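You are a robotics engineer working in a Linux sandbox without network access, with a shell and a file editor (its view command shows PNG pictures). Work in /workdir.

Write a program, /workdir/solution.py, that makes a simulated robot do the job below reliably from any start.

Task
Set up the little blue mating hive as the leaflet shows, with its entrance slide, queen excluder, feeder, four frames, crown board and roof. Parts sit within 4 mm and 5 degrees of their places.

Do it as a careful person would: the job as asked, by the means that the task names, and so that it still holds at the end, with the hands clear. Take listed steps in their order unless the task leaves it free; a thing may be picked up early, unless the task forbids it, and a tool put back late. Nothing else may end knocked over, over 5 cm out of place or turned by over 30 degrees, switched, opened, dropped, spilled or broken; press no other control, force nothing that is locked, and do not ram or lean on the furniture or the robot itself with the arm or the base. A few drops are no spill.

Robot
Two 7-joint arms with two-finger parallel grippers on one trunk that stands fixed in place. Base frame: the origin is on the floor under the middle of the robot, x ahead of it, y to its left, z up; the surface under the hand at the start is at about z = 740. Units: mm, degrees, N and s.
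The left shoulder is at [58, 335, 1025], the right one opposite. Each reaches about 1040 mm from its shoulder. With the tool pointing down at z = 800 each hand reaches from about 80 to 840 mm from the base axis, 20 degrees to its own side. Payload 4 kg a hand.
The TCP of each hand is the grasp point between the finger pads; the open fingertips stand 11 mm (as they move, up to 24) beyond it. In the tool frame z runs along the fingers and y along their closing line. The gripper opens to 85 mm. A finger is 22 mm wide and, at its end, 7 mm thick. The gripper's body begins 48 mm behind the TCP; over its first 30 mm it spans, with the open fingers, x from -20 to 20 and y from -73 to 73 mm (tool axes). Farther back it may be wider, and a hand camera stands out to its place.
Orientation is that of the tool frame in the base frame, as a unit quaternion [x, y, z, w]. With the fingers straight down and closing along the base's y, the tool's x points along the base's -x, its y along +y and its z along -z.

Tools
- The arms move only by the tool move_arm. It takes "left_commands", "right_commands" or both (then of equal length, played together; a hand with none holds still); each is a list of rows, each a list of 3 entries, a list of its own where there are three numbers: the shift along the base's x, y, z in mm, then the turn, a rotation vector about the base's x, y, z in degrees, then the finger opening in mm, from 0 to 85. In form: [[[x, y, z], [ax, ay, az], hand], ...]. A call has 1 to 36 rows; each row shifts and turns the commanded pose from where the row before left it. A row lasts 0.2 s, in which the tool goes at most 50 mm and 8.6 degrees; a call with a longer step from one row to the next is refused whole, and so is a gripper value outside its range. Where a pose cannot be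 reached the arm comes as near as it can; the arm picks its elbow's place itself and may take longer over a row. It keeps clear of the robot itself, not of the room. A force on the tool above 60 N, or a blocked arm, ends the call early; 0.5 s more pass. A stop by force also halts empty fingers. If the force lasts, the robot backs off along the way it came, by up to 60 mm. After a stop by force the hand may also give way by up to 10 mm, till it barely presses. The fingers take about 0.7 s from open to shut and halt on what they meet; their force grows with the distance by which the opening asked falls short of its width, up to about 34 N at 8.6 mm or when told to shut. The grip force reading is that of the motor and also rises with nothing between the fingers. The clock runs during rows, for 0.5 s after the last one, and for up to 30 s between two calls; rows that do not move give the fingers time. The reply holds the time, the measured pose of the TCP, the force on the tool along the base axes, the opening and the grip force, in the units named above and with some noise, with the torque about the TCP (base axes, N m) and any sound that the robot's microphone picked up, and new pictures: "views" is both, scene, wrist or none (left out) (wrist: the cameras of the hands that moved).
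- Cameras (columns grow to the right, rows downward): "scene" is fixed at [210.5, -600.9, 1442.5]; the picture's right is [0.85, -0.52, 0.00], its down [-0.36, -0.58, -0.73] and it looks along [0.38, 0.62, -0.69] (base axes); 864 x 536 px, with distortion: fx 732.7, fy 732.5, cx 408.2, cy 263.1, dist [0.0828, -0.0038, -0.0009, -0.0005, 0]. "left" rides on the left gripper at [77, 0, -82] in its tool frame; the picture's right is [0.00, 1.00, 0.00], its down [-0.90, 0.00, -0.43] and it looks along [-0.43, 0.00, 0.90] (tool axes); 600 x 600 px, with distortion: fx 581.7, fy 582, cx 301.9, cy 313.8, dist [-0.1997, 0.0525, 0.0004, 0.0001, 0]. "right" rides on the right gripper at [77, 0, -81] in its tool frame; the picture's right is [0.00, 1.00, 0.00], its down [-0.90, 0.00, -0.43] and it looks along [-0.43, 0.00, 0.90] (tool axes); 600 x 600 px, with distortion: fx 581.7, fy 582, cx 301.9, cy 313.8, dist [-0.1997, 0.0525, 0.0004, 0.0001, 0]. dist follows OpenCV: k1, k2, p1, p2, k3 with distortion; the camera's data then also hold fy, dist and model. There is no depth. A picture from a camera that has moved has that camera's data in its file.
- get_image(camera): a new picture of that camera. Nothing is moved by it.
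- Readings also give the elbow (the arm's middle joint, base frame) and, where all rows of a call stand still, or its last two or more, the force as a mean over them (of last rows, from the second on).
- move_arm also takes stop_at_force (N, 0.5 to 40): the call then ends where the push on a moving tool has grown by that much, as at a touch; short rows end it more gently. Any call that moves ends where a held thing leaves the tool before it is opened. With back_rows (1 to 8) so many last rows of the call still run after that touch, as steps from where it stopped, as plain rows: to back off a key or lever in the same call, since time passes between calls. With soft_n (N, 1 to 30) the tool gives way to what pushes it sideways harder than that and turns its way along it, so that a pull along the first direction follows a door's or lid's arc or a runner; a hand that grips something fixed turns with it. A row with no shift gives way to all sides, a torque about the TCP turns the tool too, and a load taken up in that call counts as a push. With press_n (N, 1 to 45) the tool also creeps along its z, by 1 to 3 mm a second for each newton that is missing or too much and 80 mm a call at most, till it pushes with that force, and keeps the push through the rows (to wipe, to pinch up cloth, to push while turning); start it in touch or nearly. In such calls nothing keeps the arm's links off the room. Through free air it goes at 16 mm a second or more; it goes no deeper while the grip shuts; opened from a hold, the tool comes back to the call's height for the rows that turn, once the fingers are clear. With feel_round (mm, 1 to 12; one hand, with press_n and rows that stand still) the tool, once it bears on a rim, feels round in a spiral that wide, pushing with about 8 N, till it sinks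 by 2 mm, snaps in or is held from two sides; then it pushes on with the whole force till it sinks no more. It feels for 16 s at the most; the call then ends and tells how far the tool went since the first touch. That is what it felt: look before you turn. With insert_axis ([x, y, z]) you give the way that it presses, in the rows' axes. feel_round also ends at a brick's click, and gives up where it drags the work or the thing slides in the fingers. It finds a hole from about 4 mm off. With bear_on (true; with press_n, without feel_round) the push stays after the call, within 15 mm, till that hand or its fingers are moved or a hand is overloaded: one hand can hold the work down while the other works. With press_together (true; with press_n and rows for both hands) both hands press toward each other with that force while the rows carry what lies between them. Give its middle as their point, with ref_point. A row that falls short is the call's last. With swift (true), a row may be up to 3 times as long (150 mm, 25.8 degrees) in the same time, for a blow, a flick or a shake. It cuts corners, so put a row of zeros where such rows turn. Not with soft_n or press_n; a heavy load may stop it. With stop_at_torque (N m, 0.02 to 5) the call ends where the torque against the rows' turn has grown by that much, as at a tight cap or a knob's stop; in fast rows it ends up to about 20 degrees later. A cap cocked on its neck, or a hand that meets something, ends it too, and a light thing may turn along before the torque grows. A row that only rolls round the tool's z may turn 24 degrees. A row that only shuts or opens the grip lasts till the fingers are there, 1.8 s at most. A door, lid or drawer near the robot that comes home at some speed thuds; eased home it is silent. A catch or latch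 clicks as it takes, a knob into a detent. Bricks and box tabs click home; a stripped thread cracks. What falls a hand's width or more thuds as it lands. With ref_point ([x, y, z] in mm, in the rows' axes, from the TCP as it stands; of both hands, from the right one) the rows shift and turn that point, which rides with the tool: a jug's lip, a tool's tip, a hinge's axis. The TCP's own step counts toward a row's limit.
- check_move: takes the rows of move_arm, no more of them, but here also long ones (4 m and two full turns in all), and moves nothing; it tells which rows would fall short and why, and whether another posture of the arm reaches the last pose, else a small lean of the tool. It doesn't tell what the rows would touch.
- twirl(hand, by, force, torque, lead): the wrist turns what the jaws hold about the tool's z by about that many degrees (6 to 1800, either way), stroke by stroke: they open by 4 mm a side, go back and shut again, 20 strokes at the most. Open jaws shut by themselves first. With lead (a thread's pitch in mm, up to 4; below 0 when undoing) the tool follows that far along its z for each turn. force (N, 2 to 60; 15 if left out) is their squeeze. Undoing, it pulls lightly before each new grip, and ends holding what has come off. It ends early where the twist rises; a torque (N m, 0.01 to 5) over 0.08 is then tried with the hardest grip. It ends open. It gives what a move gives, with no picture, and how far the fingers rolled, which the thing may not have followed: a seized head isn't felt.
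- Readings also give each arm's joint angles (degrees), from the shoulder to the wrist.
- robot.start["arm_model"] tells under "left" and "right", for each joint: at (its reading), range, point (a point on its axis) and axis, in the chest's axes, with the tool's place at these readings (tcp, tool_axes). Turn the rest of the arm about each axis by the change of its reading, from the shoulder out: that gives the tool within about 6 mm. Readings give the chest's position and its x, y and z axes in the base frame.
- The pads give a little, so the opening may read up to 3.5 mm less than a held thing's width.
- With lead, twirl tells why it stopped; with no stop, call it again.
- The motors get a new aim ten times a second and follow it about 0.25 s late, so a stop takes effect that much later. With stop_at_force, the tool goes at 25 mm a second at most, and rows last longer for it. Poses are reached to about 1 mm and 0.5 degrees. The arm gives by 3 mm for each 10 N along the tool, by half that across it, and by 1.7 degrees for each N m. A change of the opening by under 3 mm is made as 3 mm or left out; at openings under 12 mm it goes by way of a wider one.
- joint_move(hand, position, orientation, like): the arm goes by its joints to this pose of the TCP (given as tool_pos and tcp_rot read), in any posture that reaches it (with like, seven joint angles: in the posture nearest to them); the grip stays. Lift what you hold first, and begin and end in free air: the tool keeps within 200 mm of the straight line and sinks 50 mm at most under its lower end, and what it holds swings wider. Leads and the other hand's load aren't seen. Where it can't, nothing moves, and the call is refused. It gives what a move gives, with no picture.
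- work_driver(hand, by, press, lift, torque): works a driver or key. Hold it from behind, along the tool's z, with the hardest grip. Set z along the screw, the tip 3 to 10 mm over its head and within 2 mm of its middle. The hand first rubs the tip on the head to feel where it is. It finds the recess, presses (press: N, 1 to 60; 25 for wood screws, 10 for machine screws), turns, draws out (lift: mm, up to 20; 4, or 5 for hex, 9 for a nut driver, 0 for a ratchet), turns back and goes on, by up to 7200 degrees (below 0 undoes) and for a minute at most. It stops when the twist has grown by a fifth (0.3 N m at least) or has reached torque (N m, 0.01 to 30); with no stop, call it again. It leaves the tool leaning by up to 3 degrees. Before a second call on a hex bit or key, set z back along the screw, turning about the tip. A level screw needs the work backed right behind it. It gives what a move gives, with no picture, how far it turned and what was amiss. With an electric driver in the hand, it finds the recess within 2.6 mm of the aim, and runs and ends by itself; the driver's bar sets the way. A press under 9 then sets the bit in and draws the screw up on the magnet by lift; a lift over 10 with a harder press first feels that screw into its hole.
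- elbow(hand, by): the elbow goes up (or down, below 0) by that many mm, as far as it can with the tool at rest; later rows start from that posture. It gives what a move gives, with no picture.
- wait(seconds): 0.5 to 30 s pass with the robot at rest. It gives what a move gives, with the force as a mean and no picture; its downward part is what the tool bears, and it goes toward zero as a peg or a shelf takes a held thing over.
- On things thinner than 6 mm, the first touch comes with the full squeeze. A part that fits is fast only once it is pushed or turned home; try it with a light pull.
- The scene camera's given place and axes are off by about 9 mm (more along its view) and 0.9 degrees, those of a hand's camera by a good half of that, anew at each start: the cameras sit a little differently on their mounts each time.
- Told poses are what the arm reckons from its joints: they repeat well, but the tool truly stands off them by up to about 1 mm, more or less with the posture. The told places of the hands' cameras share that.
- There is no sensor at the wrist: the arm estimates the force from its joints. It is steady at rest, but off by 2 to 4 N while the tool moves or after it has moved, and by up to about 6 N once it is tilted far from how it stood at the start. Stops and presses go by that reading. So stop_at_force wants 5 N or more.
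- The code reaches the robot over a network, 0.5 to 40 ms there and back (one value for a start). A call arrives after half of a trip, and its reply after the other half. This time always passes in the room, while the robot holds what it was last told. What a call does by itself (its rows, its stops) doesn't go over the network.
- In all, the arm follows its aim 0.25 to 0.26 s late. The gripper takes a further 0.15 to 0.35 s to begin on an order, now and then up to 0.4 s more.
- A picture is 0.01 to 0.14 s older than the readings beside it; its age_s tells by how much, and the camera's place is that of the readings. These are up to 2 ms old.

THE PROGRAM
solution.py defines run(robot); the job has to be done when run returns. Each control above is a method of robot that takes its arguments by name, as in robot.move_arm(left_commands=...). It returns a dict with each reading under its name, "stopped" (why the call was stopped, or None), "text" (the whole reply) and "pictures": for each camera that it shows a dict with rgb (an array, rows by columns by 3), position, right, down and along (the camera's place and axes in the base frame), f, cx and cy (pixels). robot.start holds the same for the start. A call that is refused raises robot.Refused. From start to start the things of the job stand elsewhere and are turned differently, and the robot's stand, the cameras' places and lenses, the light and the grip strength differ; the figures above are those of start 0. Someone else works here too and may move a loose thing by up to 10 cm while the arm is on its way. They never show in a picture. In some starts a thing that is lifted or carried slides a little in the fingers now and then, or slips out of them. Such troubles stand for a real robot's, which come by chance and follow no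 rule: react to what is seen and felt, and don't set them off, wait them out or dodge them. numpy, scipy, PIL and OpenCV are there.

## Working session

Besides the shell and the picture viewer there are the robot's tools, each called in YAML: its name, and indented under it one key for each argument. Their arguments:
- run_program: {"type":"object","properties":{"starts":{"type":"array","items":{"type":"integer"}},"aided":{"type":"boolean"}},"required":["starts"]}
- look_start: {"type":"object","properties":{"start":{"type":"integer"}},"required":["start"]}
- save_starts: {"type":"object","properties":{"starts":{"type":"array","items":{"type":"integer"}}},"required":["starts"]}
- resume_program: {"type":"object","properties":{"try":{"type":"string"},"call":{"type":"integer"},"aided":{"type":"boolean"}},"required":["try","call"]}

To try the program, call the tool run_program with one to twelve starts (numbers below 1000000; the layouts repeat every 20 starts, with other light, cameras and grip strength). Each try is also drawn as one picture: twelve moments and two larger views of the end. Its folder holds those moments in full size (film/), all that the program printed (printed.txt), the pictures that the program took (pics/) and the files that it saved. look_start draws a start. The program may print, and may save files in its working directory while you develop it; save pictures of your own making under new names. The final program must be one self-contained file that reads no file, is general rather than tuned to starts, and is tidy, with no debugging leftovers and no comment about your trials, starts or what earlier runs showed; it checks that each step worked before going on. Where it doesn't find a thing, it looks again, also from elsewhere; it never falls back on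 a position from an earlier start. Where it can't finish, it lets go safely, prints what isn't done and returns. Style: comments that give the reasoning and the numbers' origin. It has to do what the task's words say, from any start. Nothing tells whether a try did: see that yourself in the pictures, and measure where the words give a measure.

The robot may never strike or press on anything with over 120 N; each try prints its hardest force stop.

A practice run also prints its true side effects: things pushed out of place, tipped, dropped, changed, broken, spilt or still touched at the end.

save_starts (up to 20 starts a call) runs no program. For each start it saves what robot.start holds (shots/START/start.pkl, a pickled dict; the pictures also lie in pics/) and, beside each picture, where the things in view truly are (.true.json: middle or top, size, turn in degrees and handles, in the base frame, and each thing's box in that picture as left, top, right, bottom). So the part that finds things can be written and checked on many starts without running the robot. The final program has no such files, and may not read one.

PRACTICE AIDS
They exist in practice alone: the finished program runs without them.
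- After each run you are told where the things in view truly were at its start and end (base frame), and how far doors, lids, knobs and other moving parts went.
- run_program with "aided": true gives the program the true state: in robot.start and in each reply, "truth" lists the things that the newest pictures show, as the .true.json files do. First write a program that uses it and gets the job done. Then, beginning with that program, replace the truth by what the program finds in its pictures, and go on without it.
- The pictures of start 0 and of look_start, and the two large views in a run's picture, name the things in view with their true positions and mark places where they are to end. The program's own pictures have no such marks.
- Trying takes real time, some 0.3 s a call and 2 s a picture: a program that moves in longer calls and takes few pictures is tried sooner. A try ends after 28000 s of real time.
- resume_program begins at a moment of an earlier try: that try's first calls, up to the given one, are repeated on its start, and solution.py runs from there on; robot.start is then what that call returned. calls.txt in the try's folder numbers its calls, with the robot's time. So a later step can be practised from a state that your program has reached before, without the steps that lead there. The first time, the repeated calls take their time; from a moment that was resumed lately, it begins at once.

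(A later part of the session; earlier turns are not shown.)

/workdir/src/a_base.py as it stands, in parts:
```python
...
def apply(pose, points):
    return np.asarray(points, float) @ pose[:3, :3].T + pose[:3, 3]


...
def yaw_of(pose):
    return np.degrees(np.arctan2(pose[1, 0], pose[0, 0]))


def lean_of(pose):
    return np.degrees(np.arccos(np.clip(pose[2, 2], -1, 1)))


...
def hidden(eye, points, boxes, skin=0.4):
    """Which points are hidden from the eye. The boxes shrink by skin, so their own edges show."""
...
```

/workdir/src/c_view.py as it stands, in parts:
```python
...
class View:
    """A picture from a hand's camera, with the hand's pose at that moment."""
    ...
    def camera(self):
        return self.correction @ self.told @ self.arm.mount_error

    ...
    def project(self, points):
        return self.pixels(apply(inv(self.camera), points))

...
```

```bash
cd /workdir && cat src/d_arm.py && cat dev/harness.py dev/build.sh dev/m_survey.py
```

```text
# ---------------------------------------------------------------- the arms

CAMERA_PLACE = np.array([77.0, 0.0, -82.0])     # in the tool frame, from the data sheet
CAMERA_ALONG = unit([-0.43, 0.0, 0.90])
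CLEAR = TABLE + 215.0       # a TCP this high passes over all things, also with a frame in hand


class Arm:
    """One arm: what it can reach, its moves and its camera."""

    def __init__(self, robot, side):
        self.robot, self.side = robot, side
        self.sign = 1 if side == 'left' else -1
        model = robot.start['arm_model'][side]
        points = np.array(model['point']) + robot.start['chest position']
        self.shoulder = np.r_[points[0, :2], points[1, 2]]
        self.upper, self.fore = norm(points[3] - points[1]), norm(points[5] - points[3])
        self.hand = norm(np.subtract(model['tcp'], model['point'][5]))
        self.limits = np.array(model['range'])
        self.mount_error, self.whites = np.eye(4), []
        self.note(robot.start)
        self.aim, self.jaw = self.pose, 85.0

    def note(self, reply):
        side = self.side
        self.pose = make_pose(Rotation.from_quat(reply[side + '_tcp_rot']).as_matrix(),
                              reply[side + '_tool_pos'])
        self.opening, self.joints = reply[side + '_opening'], reply[side + '_joint angles']
        self.force = np.array(reply.get(side + '_mean force', reply[side + '_force']))

    def posture(self, pose):
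        """Joint angles that reach the pose with the elbow up, and the degrees they have to spare."""
        reach = pose[:3, 3] - self.hand * pose[:3, 2] - self.shoulder
        bend = np.arccos(np.clip((reach @ reach - self.upper ** 2 - self.fore ** 2)
                                 / (2 * self.upper * self.fore), -1, 1))
        swing = np.arctan2(reach[1], reach[0])
        pitch = (np.arctan2(norm(reach[:2]), reach[2])
                 - np.arctan2(self.fore * np.sin(bend), self.upper + self.fore * np.cos(bend)))
        forearm = turn(Z, np.degrees(swing)) @ turn(Y, np.degrees(pitch + bend))
        wrist = (inv(forearm) @ pose @ turn(Z, 180))[:3, :3]
        joints = np.degrees([-self.sign * swing, pitch, 0, bend,
                             self.sign * np.arctan2(wrist[1, 2], wrist[0, 2]),
                             np.arccos(np.clip(wrist[2, 2], -1, 1)),
                             self.sign * np.arctan2(wrist[2, 1], -wrist[2, 0])])
        # A nearly straight elbow or wrist counts as a limit too: the arm loses a freedom there.
        spare = min(*(joints - self.limits[:, 0]), *(self.limits[:, 1] - joints),
                    joints[3] - 18, joints[5] - 12)
        return joints, spare

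    def spare(self, *poses):
        return min(self.posture(pose)[1] for pose in poses)

    def move(self, *poses, opening=None, step=40.0, swing=7.0, **options):
        """Go in straight lines through the poses. Returns why it stopped early, or None."""
        jaws = (self.jaw, self.jaw if opening is None else opening)
        self.jaw, rows = jaws[1], []
        for pose in poses:
            way = pose[:3, 3] - self.aim[:3, 3]
            roll = rotation_vector(pose @ inv(self.aim))
            count = int(max(1, np.ceil(norm(way) / step), np.ceil(norm(roll) / swing)))
            rows += [[(way / count).tolist(), (roll / count).tolist(), float(self.jaw)]] * count
            self.aim = pose
        for i in range(0, len(rows), 36):
            reply = self.robot.move_arm(**{self.side + '_commands': rows[i:i + 36]}, **options)
            self.note(reply)
            if reply['stopped']:
                self.aim = self.pose
                return reply['stopped']
        distance, angle = gap(self.pose, self.aim)
        if distance > 5 or angle > 3:
            self.aim = self.pose
            return 'fell short'
        return None

    def settle(self, pose, within=0.45):
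        """Go to a pose near by, and make up for the joints' friction, which leaves about 1 mm."""
        stopped = self.move(pose, step=10, swing=3)
        for _ in range(4):
            distance, angle = gap(self.pose, pose)
            if stopped or (distance < within and angle < 0.25):
                break
            self.aim = between(pose, self.pose, 0.8)
            stopped = self.move(pose)
        return stopped

    def grip(self, opening):
        self.move(self.aim, opening=opening)

    def rise(self, height=CLEAR):
        if self.aim[2, 3] < height - 1:
            self.move(shift(0, 0, height - self.aim[2, 3]) @ self.aim)

    def route(self, start, goal):
        """Poses from start to goal that roll the way that the last joint allows, or None."""
        for extra in (0, 360, -360):
            # Tip the fingers' axis over directly, and roll about it by what is left.
            axis = np.cross(start[:3, 2], goal[:3, 2])
            tip = np.degrees(np.arctan2(norm(axis), start[:3, 2] @ goal[:3, 2]))
            axis = axis if norm(axis) > 1e-6 else X
            roll = yaw_of(inv(turn(axis, tip) @ start) @ goal) + extra
            count = int(2 + max(gap(start, goal)[0] / 40, np.hypot(tip, roll) / 7))
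            poses = [make_pose((turn(axis, tip * t) @ start @ turn(Z, roll * t))[:3, :3],
                               start[:3, 3] + t * (goal[:3, 3] - start[:3, 3]))
                     for t in np.linspace(0, 1, count)]
            joints, spare = zip(*map(self.posture, poses))
            if (abs(roll) < 355 and min(spare) > min(0, spare[0], spare[-1]) - 1
                    and np.abs(np.diff(joints, axis=0)).max() < 30):
                return poses[1:]
        return None

    def swing_to(self, pose):
        """Go by the joints into the elbow-up posture; for free air only."""
        like = np.clip(self.posture(pose)[0], self.limits[:, 0], self.limits[:, 1])
        try:
            self.note(self.robot.joint_move(
                hand=self.side, position=pose[:3, 3].tolist(), like=like.tolist(),
                orientation=Rotation.from_matrix(pose[:3, :3]).as_quat().tolist()))
        except self.robot.Refused as refusal:
            raise Trouble(f'the {self.side} arm found no way: {refusal}')
        self.aim = self.pose

    def travel(self, goal, height=CLEAR, step=40.0):
        """Go to a pose over the top of all things."""
        self.rise(height)
        above = shift(0, 0, max(0, height - goal[2, 3])) @ goal
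        usual = np.abs(self.posture(self.pose)[0] - self.joints).max() < 50
        route = self.route(self.aim, above) if usual else None
        stopped = self.move(*route, step=step) if route else 'fell short'
        if stopped == 'fell short':
            self.swing_to(above)
            stopped = None
        if not stopped and gap(self.aim, goal)[0] > 1.5:
            stopped = self.move(goal, step=step)
        if stopped:
            raise Trouble(f'the {self.side} arm: {stopped}')

    def view(self):
        return View(self.robot.get_image(camera=self.side)['pictures'][self.side], self)

    def outward(self, point):
        return unit(np.r_[(point - self.shoulder)[:2], 0])

    def looking_at(self, point, distance, roll=0.0, lean=25.0):
        """A tool pose whose camera looks at the point.

        The fingers lean outward; at 25 degrees and without roll the camera looks straight down.
        """
        out = self.outward(point)
        along = np.sin(np.radians(lean)) * out - np.cos(np.radians(lean)) * Z
        pose = tool_pose((0, 0, 0), along, out) @ turn(Z, roll)
        return shift(point - apply(pose, CAMERA_PLACE + distance * CAMERA_ALONG)) @ pose

    def look(self, point, distance, roll=0.0, lean=25.0):
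        """A picture of the point, from the pose nearest to the one asked that the arm reaches."""
        point = np.asarray(point, float)
        for more, farther in sorted(itertools.product(range(-40, 41, 5), (0, 30, 60, 100)),
                                    key=lambda c: abs(c[0]) + c[1] / 5):
            pose = self.looking_at(point, distance + farther, roll, lean + more)
            # The lowest corner of the hand stays 25 mm over the hive, the tallest thing.
            low = apply(pose, [c for box in gripper_boxes(self.jaw) for c in itertools.product(*box)])
            if self.spare(pose) > 4 and low[:, 2].min() > TABLE + 147:
                self.travel(pose, height=TABLE + 185)
                return self.view()
        raise Trouble(f'the {self.side} arm cannot look at {point.round()}')

    def park(self):
        self.travel(tool_pose((400, self.sign * 470, 1050), -Z, X))


# ================================================================ development harness
import pickle, time, os, sys, traceback
_views = []
_view_init = View.__init__
def _logged_init(self, picture, arm):
    _view_init(self, picture, arm)
    self.number = len(_views); _views.append(1)
    pic = dict(picture); pic['rgb'] = cv2.imencode('.png', picture['rgb'])[1]
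    pickle.dump(dict(pic=pic, side=arm.side, pose=arm.pose, opening=arm.opening, mount=arm.mount_error,
                     whites=list(arm.whites), where=[f.name for f in traceback.extract_stack()[-6:-1]]), open('v%03d.pkl' % self.number, 'wb'))
View.__init__ = _logged_init
np.set_printoptions(precision=1, suppress=True, linewidth=200)
#!/bin/bash
# build.sh [dev main file]: with a file, appends the logging harness and that file
cd /workdir
cat src/[a-z]_*.py > solution.py
if [ -n "$1" ]; then cat dev/harness.py >> solution.py; [ "$1" != "-" ] && cat "$1" >> solution.py; cat dev/harness_end.py >> solution.py; fi
python3 -m py_compile solution.py && wc -l solution.py
def run(robot):
    L,R=Arm(robot,'left'),Arm(robot,'right')
    T={t['name']:t for t in robot.start['truth']}
    L.park(); 
    R.look((540,-280,TABLE),440)
    R.look((540,-280,TABLE),420,roll=100)
    R.look((540,-280,TABLE),420,roll=-100)
    R.look((540,20,TABLE),440)
    H=np.array(T['mating hive']['centre'])+[0,0,40]
    for roll in (0,75,150,-75,-150): R.look(H,290,roll=roll,lean=15)
    if 'entrance slide' in T:
        S=np.array(T['entrance slide']['centre'])
        for roll,lean in ((0,25),(0,-10),(90,0),(160,5),(-90,0)): R.look(S,250,roll=roll,lean=lean)
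    R.park()
    L.look((540,330,TABLE),440)
    L.look((540,330,TABLE),420,roll=100)
    for roll in (0,120,-120): L.look(H,290,roll=roll,lean=15)
```

```bash
cd /workdir && cat dev/sheet.py && cat dev/g0.py && cat shots/0/pics/*scene.true.json | head -c 3500; ls runs/009_start0 runs/009_start0/pics | head -80
```

```text
import sys,cv2,numpy as np,glob
out=sys.argv[1]; cols=int(sys.argv[2]); sc=float(sys.argv[3]); fs=sys.argv[4:]
ims=[cv2.imread(f) for f in fs]
h=max(i.shape[0] for i in ims); w=max(i.shape[1] for i in ims)
o=[]
for f,i in zip(fs,ims):
    c=np.zeros((h,w,3),np.uint8); c[:i.shape[0],:i.shape[1]]=i
    c=cv2.resize(c,None,fx=sc,fy=sc,interpolation=cv2.INTER_AREA if sc<1 else cv2.INTER_CUBIC)
    cv2.putText(c,f.split('/')[-1][:-4],(3,14),0,0.45,(0,255,0),1); o.append(c)
while len(o)%cols: o.append(o[0]*0)
cv2.imwrite(out,np.vstack([np.hstack(o[i:i+cols]) for i in range(0,len(o),cols)]))
"""Measuring tool: parametric edge models fitted over many views together with the camera mounts."""
import numpy as np, cv2, pickle
from scipy.spatial.transform import Rotation as Rot
from scipy.optimize import least_squares
np.set_printoptions(precision=2,suppress=True,linewidth=170)
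def T(R=np.eye(3),t=(0,0,0)):
    M=np.eye(4); M[:3,:3]=R; M[:3,3]=t; return M
def delta(x): return T(Rot.from_rotvec(x[3:6],degrees=True).as_matrix(),x[:3])
def planar(x,y,z,a): return delta(np.array([x,y,z,0,0,a],float))
def ap(M,P): return np.asarray(P)@M[:3,:3].T+M[:3,3]
inv=np.linalg.inv
class V:
    def __init__(s,p):
        s.p=p; s.rgb=p['rgb']; s.cam=p['cam']; s.told=T(np.stack([p['right'],p['down'],p['along']],1),p['position'])
        u,_,vt=np.linalg.svd(s.told[:3,:3]); s.told[:3,:3]=u@vt
        s.C=s.told.copy(); a,b=p[s.cam+'_pose']; s.tool=T(b,a)
        lab=cv2.GaussianBlur(cv2.cvtColor(s.rgb.astype(np.float32)/255,cv2.COLOR_RGB2Lab),(0,0),0.8)
        s.gx=cv2.Sobel(lab,-1,1,0)/8; s.gy=cv2.Sobel(lab,-1,0,1)/8
        s.K=np.array([[p['f'],0,p['cx']],[0,p['fy'],p['cy']],[0,0,1]])
    def pix(s,Q):
        k1,k2,p1,p2,k3=s.p['dist']; z=np.maximum(Q[...,2],1); x=Q[...,0]/z; y=Q[...,1]/z; r=np.minimum(x*x+y*y,1.2); d=1+r*(k1+r*(k2+r*k3))
        return np.stack([s.p['f']*(x*d+2*p1*x*y+p2*(r+2*x*x))+s.p['cx'],s.p['fy']*(y*d+p1*(r+2*y*y)+2*p2*x*y)+s.p['cy']],-1)
    def proj(s,P): return s.pix(ap(inv(s.C),P))
    def ray(s,u):
        q=cv2.undistortPointsIter(np.array(u,float).reshape(-1,1,2),s.K,np.array(s.p['dist']),None,None,(3,50,1e-9))[:,0]
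        return np.c_[q,np.ones(len(q))]@s.C[:3,:3].T
    def back(s,u,M=np.eye(4),axis=2,val=0):
        I=inv(M); o=ap(I,s.C[:3,3]); d=s.ray(u)@I[:3,:3].T
        return o+d*((val-o[axis])/d[:,axis])[:,None]
def samp(im,u):
    return cv2.remap(im,u[...,0].astype(np.float32),u[...,1].astype(np.float32),cv2.INTER_LINEAR)
def hidden(o,P,boxes,sh=0.4):
    h=np.zeros(len(P),bool); d=P-o; d=np.where(abs(d)<1e-9,1e-9,d)
    for b in boxes:
        b=np.array(b,float).reshape(3,2); a=(b[:,0]+sh-o)/d; c=(b[:,1]-sh-o)/d
        t0=np.minimum(a,c).max(1); t1=np.maximum(a,c).min(1); h|=(t0<t1)&(t0<1)&(t1>0)
    return h
def edges(v,u,n,reach):
    s=np.arange(-reach-1,reach+1.01,0.5); t=n[:,::-1]*[1,-1]
    g=0
    for k in(-2,0,2):
        q=u[:,None]+s[None,:,None]*n[:,None]+k*t[:,None]
        g=g+samp(v.gx,q)*n[:,0,None,None]+samp(v.gy,q)*n[:,1,None,None]
    g=np.linalg.norm(g,axis=2)/3
    g=cv2.GaussianBlur(g,(5,1),1.0)
    pk=(g[:,1:-1]>=g[:,:-2])&(g[:,1:-1]>g[:,2:])
    sc=pk*np.sqrt(np.minimum(g[:,1:-1],8))*np.exp(-(s[1:-1]/reach)**2*1.5)
    i=sc.argmax(1)+1; r=np.arange(len(u)); a,b,c=g[r,i-1],g[r,i],g[r,i+1]
    return s[i]+0.25*(a-c)/np.minimum(a-2*b+c,-1e-6),b*(sc.max(1)>0)
def solve(model,x0,sig,views,reaches=(10,6,4,3,2,2),verbose=True):
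    """model(x, i) -> camera pose, list of (pose, segments, boxes)"""
    names=list(x0); x=np.array([x0[k] for k in names],float); xs=x.copy(); sg=np.array([sig.get(k,3) for k in names])
    def pts(segs,ns): return np.vstack([np.array(a)+np.outer((np.arange(n)+1)/(n+1),np.subtract(b,a)) for (a,b),n in zip(segs,ns)])
    for reach in reaches:
        obs=[]
        for i,v in enumerate(views):
            C,things=model(dict(zip(names,x)),i); v.C=C
            for j,(M,segs,boxes) in enumerate(things):
                if not segs: continue
                ns=[max(1,int(np.linalg.norm(np.subtract(b,a))/3)) for a,b in segs]
                P=pts(segs,ns); D=np.vstack([[np.subtract(b,a)/np.linalg.norm(np.subtract(b,a))]*n for (a,b),n in zip(segs,ns)])
                W=ap(M,P); u=v.proj(W); t=v.proj(ap(M,P+D))-u; L=np.linalg.norm(t,axis=1)+1e-9; n=(t/L[:,None])[:,::-1]*[1,-1]
                ok=(u>8).all(1)&(u<592).all(1)&(L>0.4)&(ap(inv(C),W)[:,2]>30)
                for M2,_,b2 in things: ok&=~hidden(ap(inv(M2),C[:3,3]),ap(inv(M2),W),b2)
                if not getattr(v,'nofing',0): ok&=~((u[:,1]>425)&((u[:,0]<125)|(u[:,0]>500)))
                if not ok.any(): continue
                s,g=edges(v,u[ok],n[ok],reach); k=np.where(ok)[0][g>0.8]
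                obs.append((i,j,ns,k,u[k]+n[k]*s[g>0.8,None],n[k],np.minimum(g[g>0.8]/3,1)))
        def res(x):
            p=dict(zip(names,x)); o=[]; ms={}
            for i,j,ns,k,u,n,w in obs:
                if i not in ms: ms[i]=model(p,i)
                C,th=ms[i]; M,segs,_=th[j]
                o.append(w*((views[i].pix(ap(inv(C)@M,pts(segs,ns)[k]))-u)*n).sum(1))
            return np.concatenate(o)
        for it in range(2):
            r=res(x); J=np.stack([(res(x+e*1e-2)-r)/1e-2 for e in np.eye(len(x))],1); dx=np.zeros(len(x))
            for _ in range(5):
                w=1/(1+((r+J@dx)/(reach/4))**2); A=(J.T*w)@J+np.diag(1/sg**2)
                dx=-np.linalg.solve(A,(J.T*w)@r+(x-xs)/sg**2)
            x=x+dx
    r=res(x); p=dict(zip(names,x)); sd=np.sqrt(np.diag(inv(A)))
    for i,v in enumerate(views): v.C=model(p,i)[0]
    if verbose: print('n',len(r),'med',np.median(abs(r)).round(2),' '.join(f'{k}={a:.2f}'+(f'(±{b:.1f})' if b>0.3 else '') for k,a,b in zip(names,x,sd) if not k.startswith('_')))
    return p
def draw(v,things,k=1):
    im=cv2.resize(v.rgb[...,::-1],None,fx=k,fy=k,interpolation=cv2.INTER_CUBIC).copy()
    for M,segs,_ in things:
        for a,b in segs:
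            W=ap(M,np.linspace(a,b,max(2,int(np.linalg.norm(np.subtract(b,a))/1.5)))); ok=np.ones(len(W),bool)
            for M2,_,b2 in things: ok&=~hidden(ap(inv(M2),v.C[:3,3]),ap(inv(M2),W),b2)
            for u in (v.proj(W[ok])+0.5)*k-0.5:
                if 0<=u[0]<600*k-1 and 0<=u[1]<600*k-1: im[int(u[1]+.5),int(u[0]+.5)]=(255,0,255)
    return im
def rect(v,M,axis,val,r0,r1,k=10):
    """rectified picture of the plane axis=val of frame M with a mm ruler"""
    o=[a for a in range(3) if a!=axis]; A,B=np.meshgrid(np.arange(r0[0],r0[1],1/k),np.arange(r1[1],r1[0],-1/k))
    P=np.zeros(A.shape+(3,)); P[...,o[0]]=A; P[...,o[1]]=B; P[...,axis]=val
    u=v.proj(ap(M,P)).astype(np.float32); im=cv2.remap(v.rgb[...,::-1].copy(),u[...,0],u[...,1],cv2.INTER_CUBIC)
    for a in range(int(np.ceil(r0[0]/5))*5,int(r0[1]),5):
        X=int((a-r0[0])*k)
        if a%10==0: cv2.putText(im,str(a),(X+1,10),0,0.35,(0,255,0),1)
        for b in range(int(np.ceil(r1[0]/5))*5,int(r1[1]),5):
            Y=int((r1[1]-b)*k); cv2.circle(im,(X,Y),1 if a%10 or b%10 else 2,(0,255,0),-1)
            if b%10==0: cv2.putText(im,str(b),(0,Y),0,0.35,(0,255,0),1)
    return im
def loop(ps): return [(ps[i],ps[(i+1)%len(ps)]) for i in range(len(ps))]
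def ring(a,b,z,c=0): return [((-a+c,s*b,z),(a-c,s*b,z)) for s in(-1,1)]+[((s*a,-b+c,z),(s*a,b-c,z)) for s in(-1,1)]
def posts(a,b,z0,z1): return [((s*a,t*b,z0),(s*a,t*b,z1)) for s in(-1,1) for t in(-1,1)]
def six(p,n): return np.array([p[n+k] for k in 'xyzabc'])
def add6(x0,sig,n,st,sr,init=(0,)*6):
    for k,s,i in zip('xyzabc',[st]*3+[sr]*3,init): x0[n+k]=i; sig[n+k]=s
A=[V(p) for p in pickle.load(open('/workdir/runs/004_start6/log.pkl','rb'))]
B=[V(p) for p in pickle.load(open('/workdir/runs/007_start6/log.pkl','rb'))]
{"time_s": 0.0, "things": [{"name": "mating hive", "centre": [614.0, 82.0, 801.0], "size": [216.0, 134.0, 122.0], "yaw": 98.0, "tilt": 0, "foot_top_z": [740.0, 862.0], "box": [310, 166, 481, 317]}, {"name": "entrance slide", "centre": [524.0, -292.0, 752.0], "size": [40.0, 22.0, 70.0], "yaw": -16.0, "tilt": 70, "foot_top_z": [729.0, 774.0], "box": [479, 449, 540, 514]}, {"name": "queen excluder", "centre": [625.0, -321.0, 796.0], "size": [3.0, 86.0, 97.0], "yaw": -88.0, "tilt": 1, "foot_top_z": [748.0, 845.0], "box": [568, 386, 654, 482]}, {"name": "fondant feeder", "centre": [468.0, -94.0, 796.0], "size": [47.0, 85.0, 96.0], "yaw": -174.0, "tilt": 0, "foot_top_z": [748.0, 844.0], "box": [329, 289, 404, 403]}, {"name": "foundation frame", "centre": [616.0, -110.0, 792.0], "size": [16.0, 100.0, 89.0], "yaw": -88.0, "tilt": 0, "foot_top_z": [748.0, 837.0], "box": [445, 265, 522, 351]}, {"name": "foundation frame", "centre": [618.0, -160.0, 792.0], "size": [16.0, 100.0, 89.0], "yaw": -88.0, "tilt": 0, "foot_top_z": [748.0, 837.0], "box": [472, 290, 551, 378]}, {"name": "foundation frame", "centre": [620.0, -209.0, 792.0], "size": [16.0, 100.0, 89.0], "yaw": -88.0, "tilt": 0, "foot_top_z": [748.0, 837.0], "box": [500, 316, 581, 408]}, {"name": "foundation frame",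 "centre": [622.0, -259.0, 792.0], "size": [16.0, 100.0, 89.0], "yaw": -88.0, "tilt": 0, "foot_top_z": [748.0, 837.0], "box": [531, 344, 615, 441]}, {"name": "crown board", "centre": [449.0, 395.0, 759.0], "size": [216.0, 112.0, 23.0], "yaw": -93.0, "tilt": 0, "foot_top_z": [748.0, 771.0], "box": [156, 128, 267, 218]}, {"name": "hive roof", "centre": [606.0, 386.0, 781.0], "size": [244.0, 140.0, 66.0], "yaw": -93.0, "tilt": 0, "foot_top_z": [748.0, 814.0], "box": [234, 91, 320, 194]}, {"name": "mating hive parts board", "centre": [534.0, 390.0, 744.0], "size": [280.0, 290.0, 8.0], "yaw": -93.0, "tilt": 0, "foot_top_z": [740.0, 748.0], "box": [149, 118, 313, 236]}, {"name": "mating hive fittings board", "centre": [556.0, -217.0, 758.0], "size": [280.0, 290.0, 36.0], "yaw": -88.0, "tilt": 0, "foot_top_z": [740.0, 776.0], "box": [315, 294, 680, 546]}]}runs/009_start0:
calls.txt
film
film.png
pics
printed.txt
solution.py
v000.pkl
v001.pkl
v002.pkl
v003.pkl
v004.pkl
v005.pkl
v006.pkl
v007.pkl
v008.pkl
v009.pkl
v010.pkl
v011.pkl
v012.pkl
v013.pkl
v014.pkl
v015.pkl
v016.pkl
v017.pkl
v018.pkl

runs/009_start0/pics:
000_left.json
000_left.png
000_right.json
000_right.png
000_scene.json
000_scene.png
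005_right.json
005_right.png
007_right.json
007_right.png
010_right.json
010_right.png
012_right.json
012_right.png
014_right.json
014_right.png
017_right.json
017_right.png
019_right.json
019_right.png
022_right.json
022_right.png
024_right.json
024_right.png
027_right.json
027_right.png
030_right.json
030_right.png
035_right.json
035_right.png
039_right.json
039_right.png
045_right.json
045_right.png
050_left.json
050_left.png
052_left.json
052_left.png
055_left.json
055_left.png
057_left.json
057_left.png
060_left.json
060_left.png
```

View /workdir/start0/pics/000_scene.png

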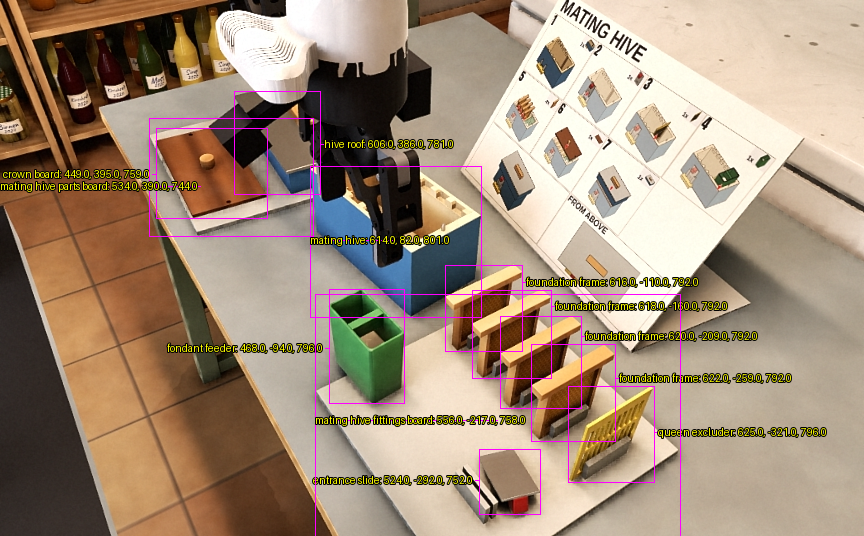

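```bash
cd /workdir && cat > dev/off.py <<'EOF'
"""offline helpers: load logged views"""
import pickle, glob, json, time, sys, os
import numpy as np, cv2
_src=''.join(open(f).read() for f in sorted(glob.glob('/workdir/src/[a-z]_*.py')))
exec(compile(_src,'solution_src','exec'),globals())
np.set_printoptions(precision=1, suppress=True, linewidth=200)
class FakeArm:
    def __init__(s,side): s.side=side; s.mount_error=np.eye(4); s.whites=[]; s.pose=np.eye(4); s.opening=85
def load(run,idx=None,arms=None,mount=False):
    arms=arms or {'left':FakeArm('left'),'right':FakeArm('right')}
    fs=sorted(glob.glob(f'/workdir/runs/{run}/v[0-9]*.pkl')); out=[]
    for i,f in enumerate(fs):
        if idx is not None and i not in idx: out.append(None); continue
        d=pickle.load(open(f,'rb')); a=arms[d['side']]; a.pose=d['pose']; a.opening=d['opening']
        if mount: a.mount_error=d['mount']; a.whites=list(d['whites'])[:-1]
        p=dict(d['pic']); p['rgb']=cv2.imdecode(p['rgb'],1)
        v=View(p,a); v.raw=p['rgb']; v.where=d['where']; v.number=i; out.append(v)
    return out,arms
def truth(s):
    T={}
    for f in sorted(glob.glob(f'/workdir/shots/{s%20}/pics/*.true.json')):
        for t in json.load(open(f))['things']:
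            T.setdefault(t['name'],[])
            if all(np.linalg.norm(np.subtract(t['centre'],o['centre']))>3 for o in T[t['name']]): T[t['name']].append(t)
    return T
def draw(v,things,k=1,col=(255,0,255)):
    im=cv2.resize(v.raw[...,::-1],None,fx=k,fy=k,interpolation=cv2.INTER_CUBIC).copy()
    for shape,pose in things:
        P=np.vstack([shape.edge_points+d*shape.edge_ways for d in (-1,0,1)])
        ok=~hidden(apply(inv(pose),v.camera[:3,3]),P,shape.boxes)
        for u in (v.project(apply(pose,P[ok]))+0.5)*k-0.5:
            if 0<=u[0]<im.shape[1]-1 and 0<=u[1]<im.shape[0]-1: im[int(u[1]+.5),int(u[0]+.5)]=col
    return im
def sheet(name,ims,cols,sc=1):
    ims=[cv2.resize(i,None,fx=sc,fy=sc,interpolation=cv2.INTER_AREA) if sc!=1 else i for i in ims]
    while len(ims)%cols: ims.append(ims[0]*0)
    cv2.imwrite(f'/workdir/tmp/{name}.png',np.vstack([np.hstack(ims[i:i+cols]) for i in range(0,len(ims),cols)]))
def pr(p): return f'({p[0,3]:.1f} {p[1,3]:.1f} {p[2,3]:.1f} yaw {yaw_of(p):.1f} lean {lean_of(p):.1f})'
def paint_image(v):
    im=np.zeros(v.raw.shape,np.uint8)
    for n,c in dict(grey=(90,90,90),red=(0,0,255),wood=(40,110,190),yellow=(0,255,255),green=(0,200,0),blue=(255,80,0)).items(): im[v.paints[n]]=c
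    return im
EOF
cat > dev/t1.py <<'EOF'
from off import *
ims=[];ps=[]
for s in (0,1,2,7,8,10,13,16,17):
    V,A=load(f'009_start{s}',[0,3,4,14])
    ims+=[V[0].raw[...,::-1],paint_image(V[0]),V[14].raw[...,::-1],paint_image(V[14])]
sheet('a',ims[:20],4,0.6); sheet('b',ims[20:],4,0.6)
EOF
cd dev && time python3 t1.py
```

```text
real	0m2.102s
user	0m2.207s
sys	0m0.204s
```

View /workdir/tmp/a.png

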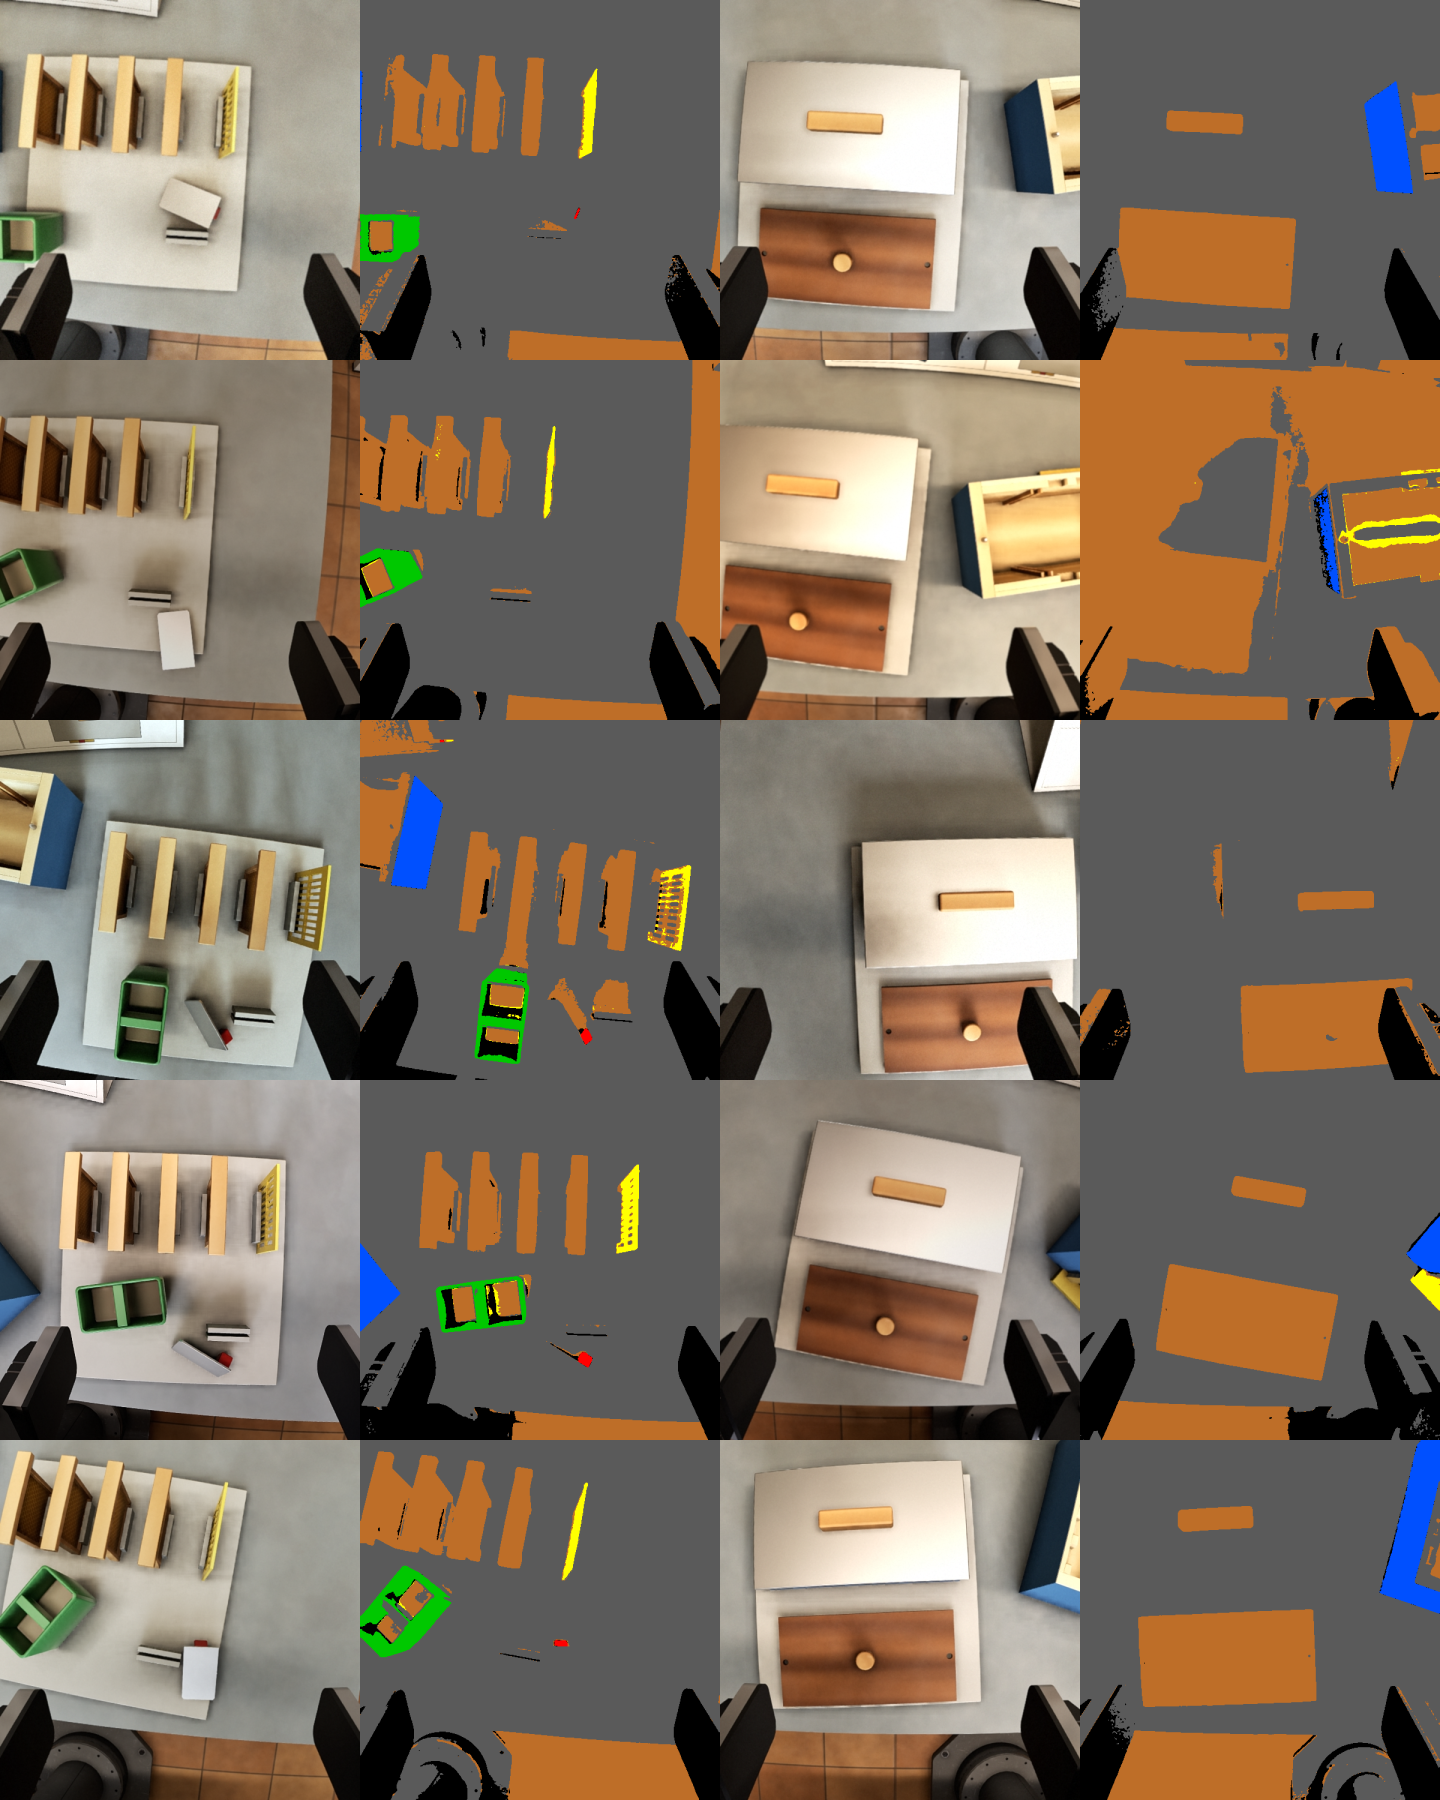

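View /workdir/tmp/b.png

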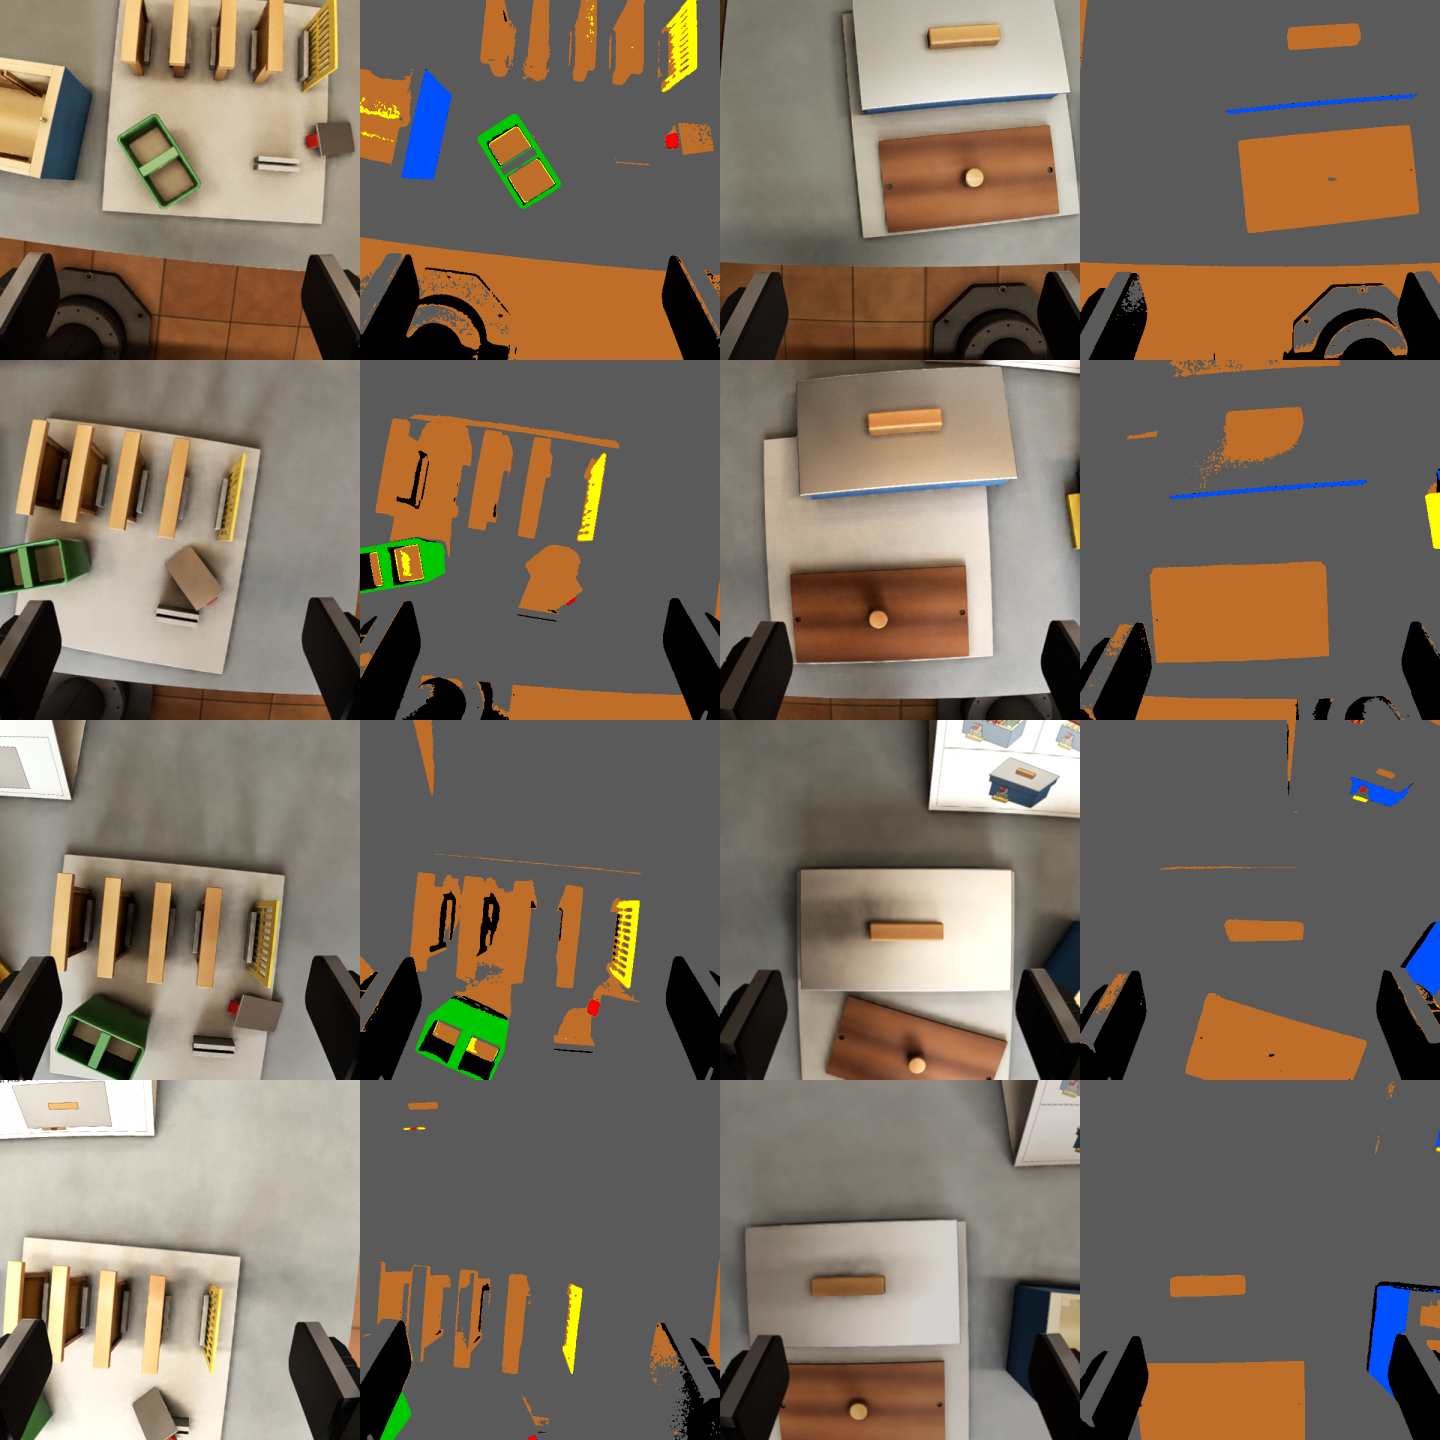

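```bash
cd /workdir/dev && cat > t2.py <<'EOF'
from off import *
np.set_printoptions(precision=2)
for s in (0,1,2,7,8,10,13,16,17):
    V,A=load(f'009_start{s}')
    o=[]
    for v in V:
        rgb=v.rgb[::4,::4]; w=np.ones(3,np.float32)
        for lim in (0.4,0.2,0.12):
            hsv=cv2.cvtColor(rgb*(w.mean()/w),cv2.COLOR_RGB2HSV); g=(hsv[...,1]<lim)&(hsv[...,2]>0.2)&(rgb.max(-1)<0.95)
            w=np.median(rgb[g],axis=0)
        o.append(f'{w[0]/w[1]:.2f}/{w[2]/w[1]:.2f}({g.mean():.1f})')
    print(s,' '.join(o))
V,A=load('009_start1'); sheet('a',[v.raw[...,::-1] for v in V],5,0.55)
EOF
python3 t2.py
```

```text
0 1.02/0.92(0.7) 1.02/0.92(0.7) 1.01/0.92(0.5) 1.01/0.94(0.6) 1.02/0.90(0.6) 1.05/0.89(0.5) 1.02/0.92(0.5) 1.02/0.92(0.5) 1.01/0.94(0.4) 1.02/0.92(0.7) 1.02/0.92(0.5) 1.02/0.92(0.7) 1.02/0.91(0.8) 1.02/0.92(0.7) 1.05/0.91(0.6) 1.02/0.94(0.6) 1.05/0.90(0.5) 1.02/0.96(0.4) 1.02/0.93(0.5)
1 1.07/0.89(0.7) 1.07/0.90(0.7) 1.06/0.90(0.6) 1.06/0.90(0.6) 1.08/0.87(0.6) 1.08/0.87(0.5) 1.06/0.90(0.5) 1.08/0.89(0.6) 1.05/0.91(0.5) 1.07/0.89(0.8) 1.06/0.90(0.6) 1.07/0.89(0.7) 1.07/0.90(0.6) 1.07/0.90(0.7) 1.11/0.81(0.5) 1.08/0.87(0.4) 1.11/0.83(0.5) 1.08/0.88(0.4) 1.09/0.85(0.5)
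2 0.95/0.97(0.6) 0.96/0.95(0.5) 0.94/0.97(0.6) 0.93/1.01(0.4) 0.93/1.01(0.4) 1.05/0.88(0.2) 0.91/1.02(0.4) 0.92/1.02(0.4) 0.91/1.02(0.3) 0.97/0.96(0.5) 0.97/0.95(0.4) 0.97/0.94(0.6) 0.94/0.98(0.6) 0.95/0.96(0.5) 1.03/0.92(0.6) 1.04/0.92(0.4) 1.00/0.98(0.3) 0.99/0.99(0.4) 1.00/0.97(0.4)
7 1.04/0.98(0.7) 1.03/0.99(0.7) 1.03/0.98(0.6) 1.04/0.98(0.6) 1.04/0.98(0.5) 1.05/0.95(0.4) 1.03/0.99(0.5) 1.02/1.00(0.5) 1.02/1.00(0.5) 1.05/0.96(0.6) 1.06/0.97(0.4) 1.04/0.97(0.6) 1.02/0.99(0.6) 1.02/0.97(0.6) 1.06/0.92(0.7) 1.06/0.93(0.6) 1.05/0.94(0.5) 1.04/0.97(0.5) 1.03/0.98(0.5)
8 1.01/0.94(0.6) 1.00/0.95(0.6) 1.00/0.95(0.6) 0.98/0.97(0.5) 0.99/0.96(0.5) 0.99/0.97(0.4) 0.98/0.97(0.5) 0.99/0.96(0.6) 0.99/0.96(0.5) 1.00/0.94(0.7) 1.00/0.95(0.6) 1.00/0.94(0.7) 1.00/0.94(0.7) 1.00/0.94(0.7) 1.05/0.92(0.5) 1.05/0.92(0.5) 1.03/0.94(0.5) 1.03/0.95(0.4) 1.03/0.93(0.5)
10 1.07/0.88(0.5) 1.06/0.88(0.4) 1.07/0.88(0.4) 1.07/0.89(0.4) 1.07/0.87(0.5) 1.08/0.84(0.4) 1.06/0.90(0.5) 1.07/0.88(0.5) 1.06/0.89(0.5) 1.08/0.87(0.8) 1.07/0.87(0.7) 1.07/0.87(0.8) 1.07/0.87(0.8) 1.08/0.86(0.7) 1.02/0.90(0.6) 1.02/0.90(0.4) 1.02/0.89(0.5) 1.01/0.95(0.4) 1.02/0.91(0.5)
13 1.04/0.94(0.6) 1.04/0.94(0.6) 1.04/0.94(0.6) 1.02/0.96(0.4) 1.02/0.97(0.4) 1.03/0.94(0.3) 1.06/0.91(0.3) 1.01/0.97(0.4) 1.02/0.96(0.4) 1.05/0.94(0.6) 1.03/0.95(0.4) 1.02/0.95(0.6) 1.04/0.94(0.7) 1.04/0.93(0.7) 1.07/0.90(0.4) 1.02/0.96(0.6) 1.00/0.99(0.4) 0.99/0.99(0.3) 1.01/0.99(0.4)
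16 1.04/0.93(0.6) 1.03/0.93(0.6) 1.03/0.93(0.6) 1.04/0.92(0.5) 1.01/0.97(0.4) 1.05/0.91(0.4) 1.01/0.96(0.4) 0.99/0.99(0.4) 1.00/0.98(0.5) 1.02/0.95(0.6) 1.03/0.95(0.6) 1.03/0.94(0.7) 1.01/0.95(0.7) 1.04/0.93(0.6) 1.04/0.91(0.5) 1.06/0.90(0.5) 1.05/0.93(0.4) 0.99/0.99(0.4) 1.00/0.98(0.3)
17 1.03/0.93(0.7) 1.03/0.93(0.7) 1.03/0.93(0.6) 1.03/0.92(0.6) 1.03/0.93(0.5) 1.03/0.92(0.5) 1.02/0.95(0.5) 1.02/0.95(0.5) 1.02/0.96(0.5) 1.06/0.92(0.6) 1.02/0.94(0.3) 1.05/0.92(0.7) 1.03/0.93(0.7) 1.05/0.92(0.7) 1.04/0.93(0.8) 1.04/0.94(0.6) 1.03/0.94(0.5) 1.02/0.97(0.5) 1.02/0.96(0.5)
```

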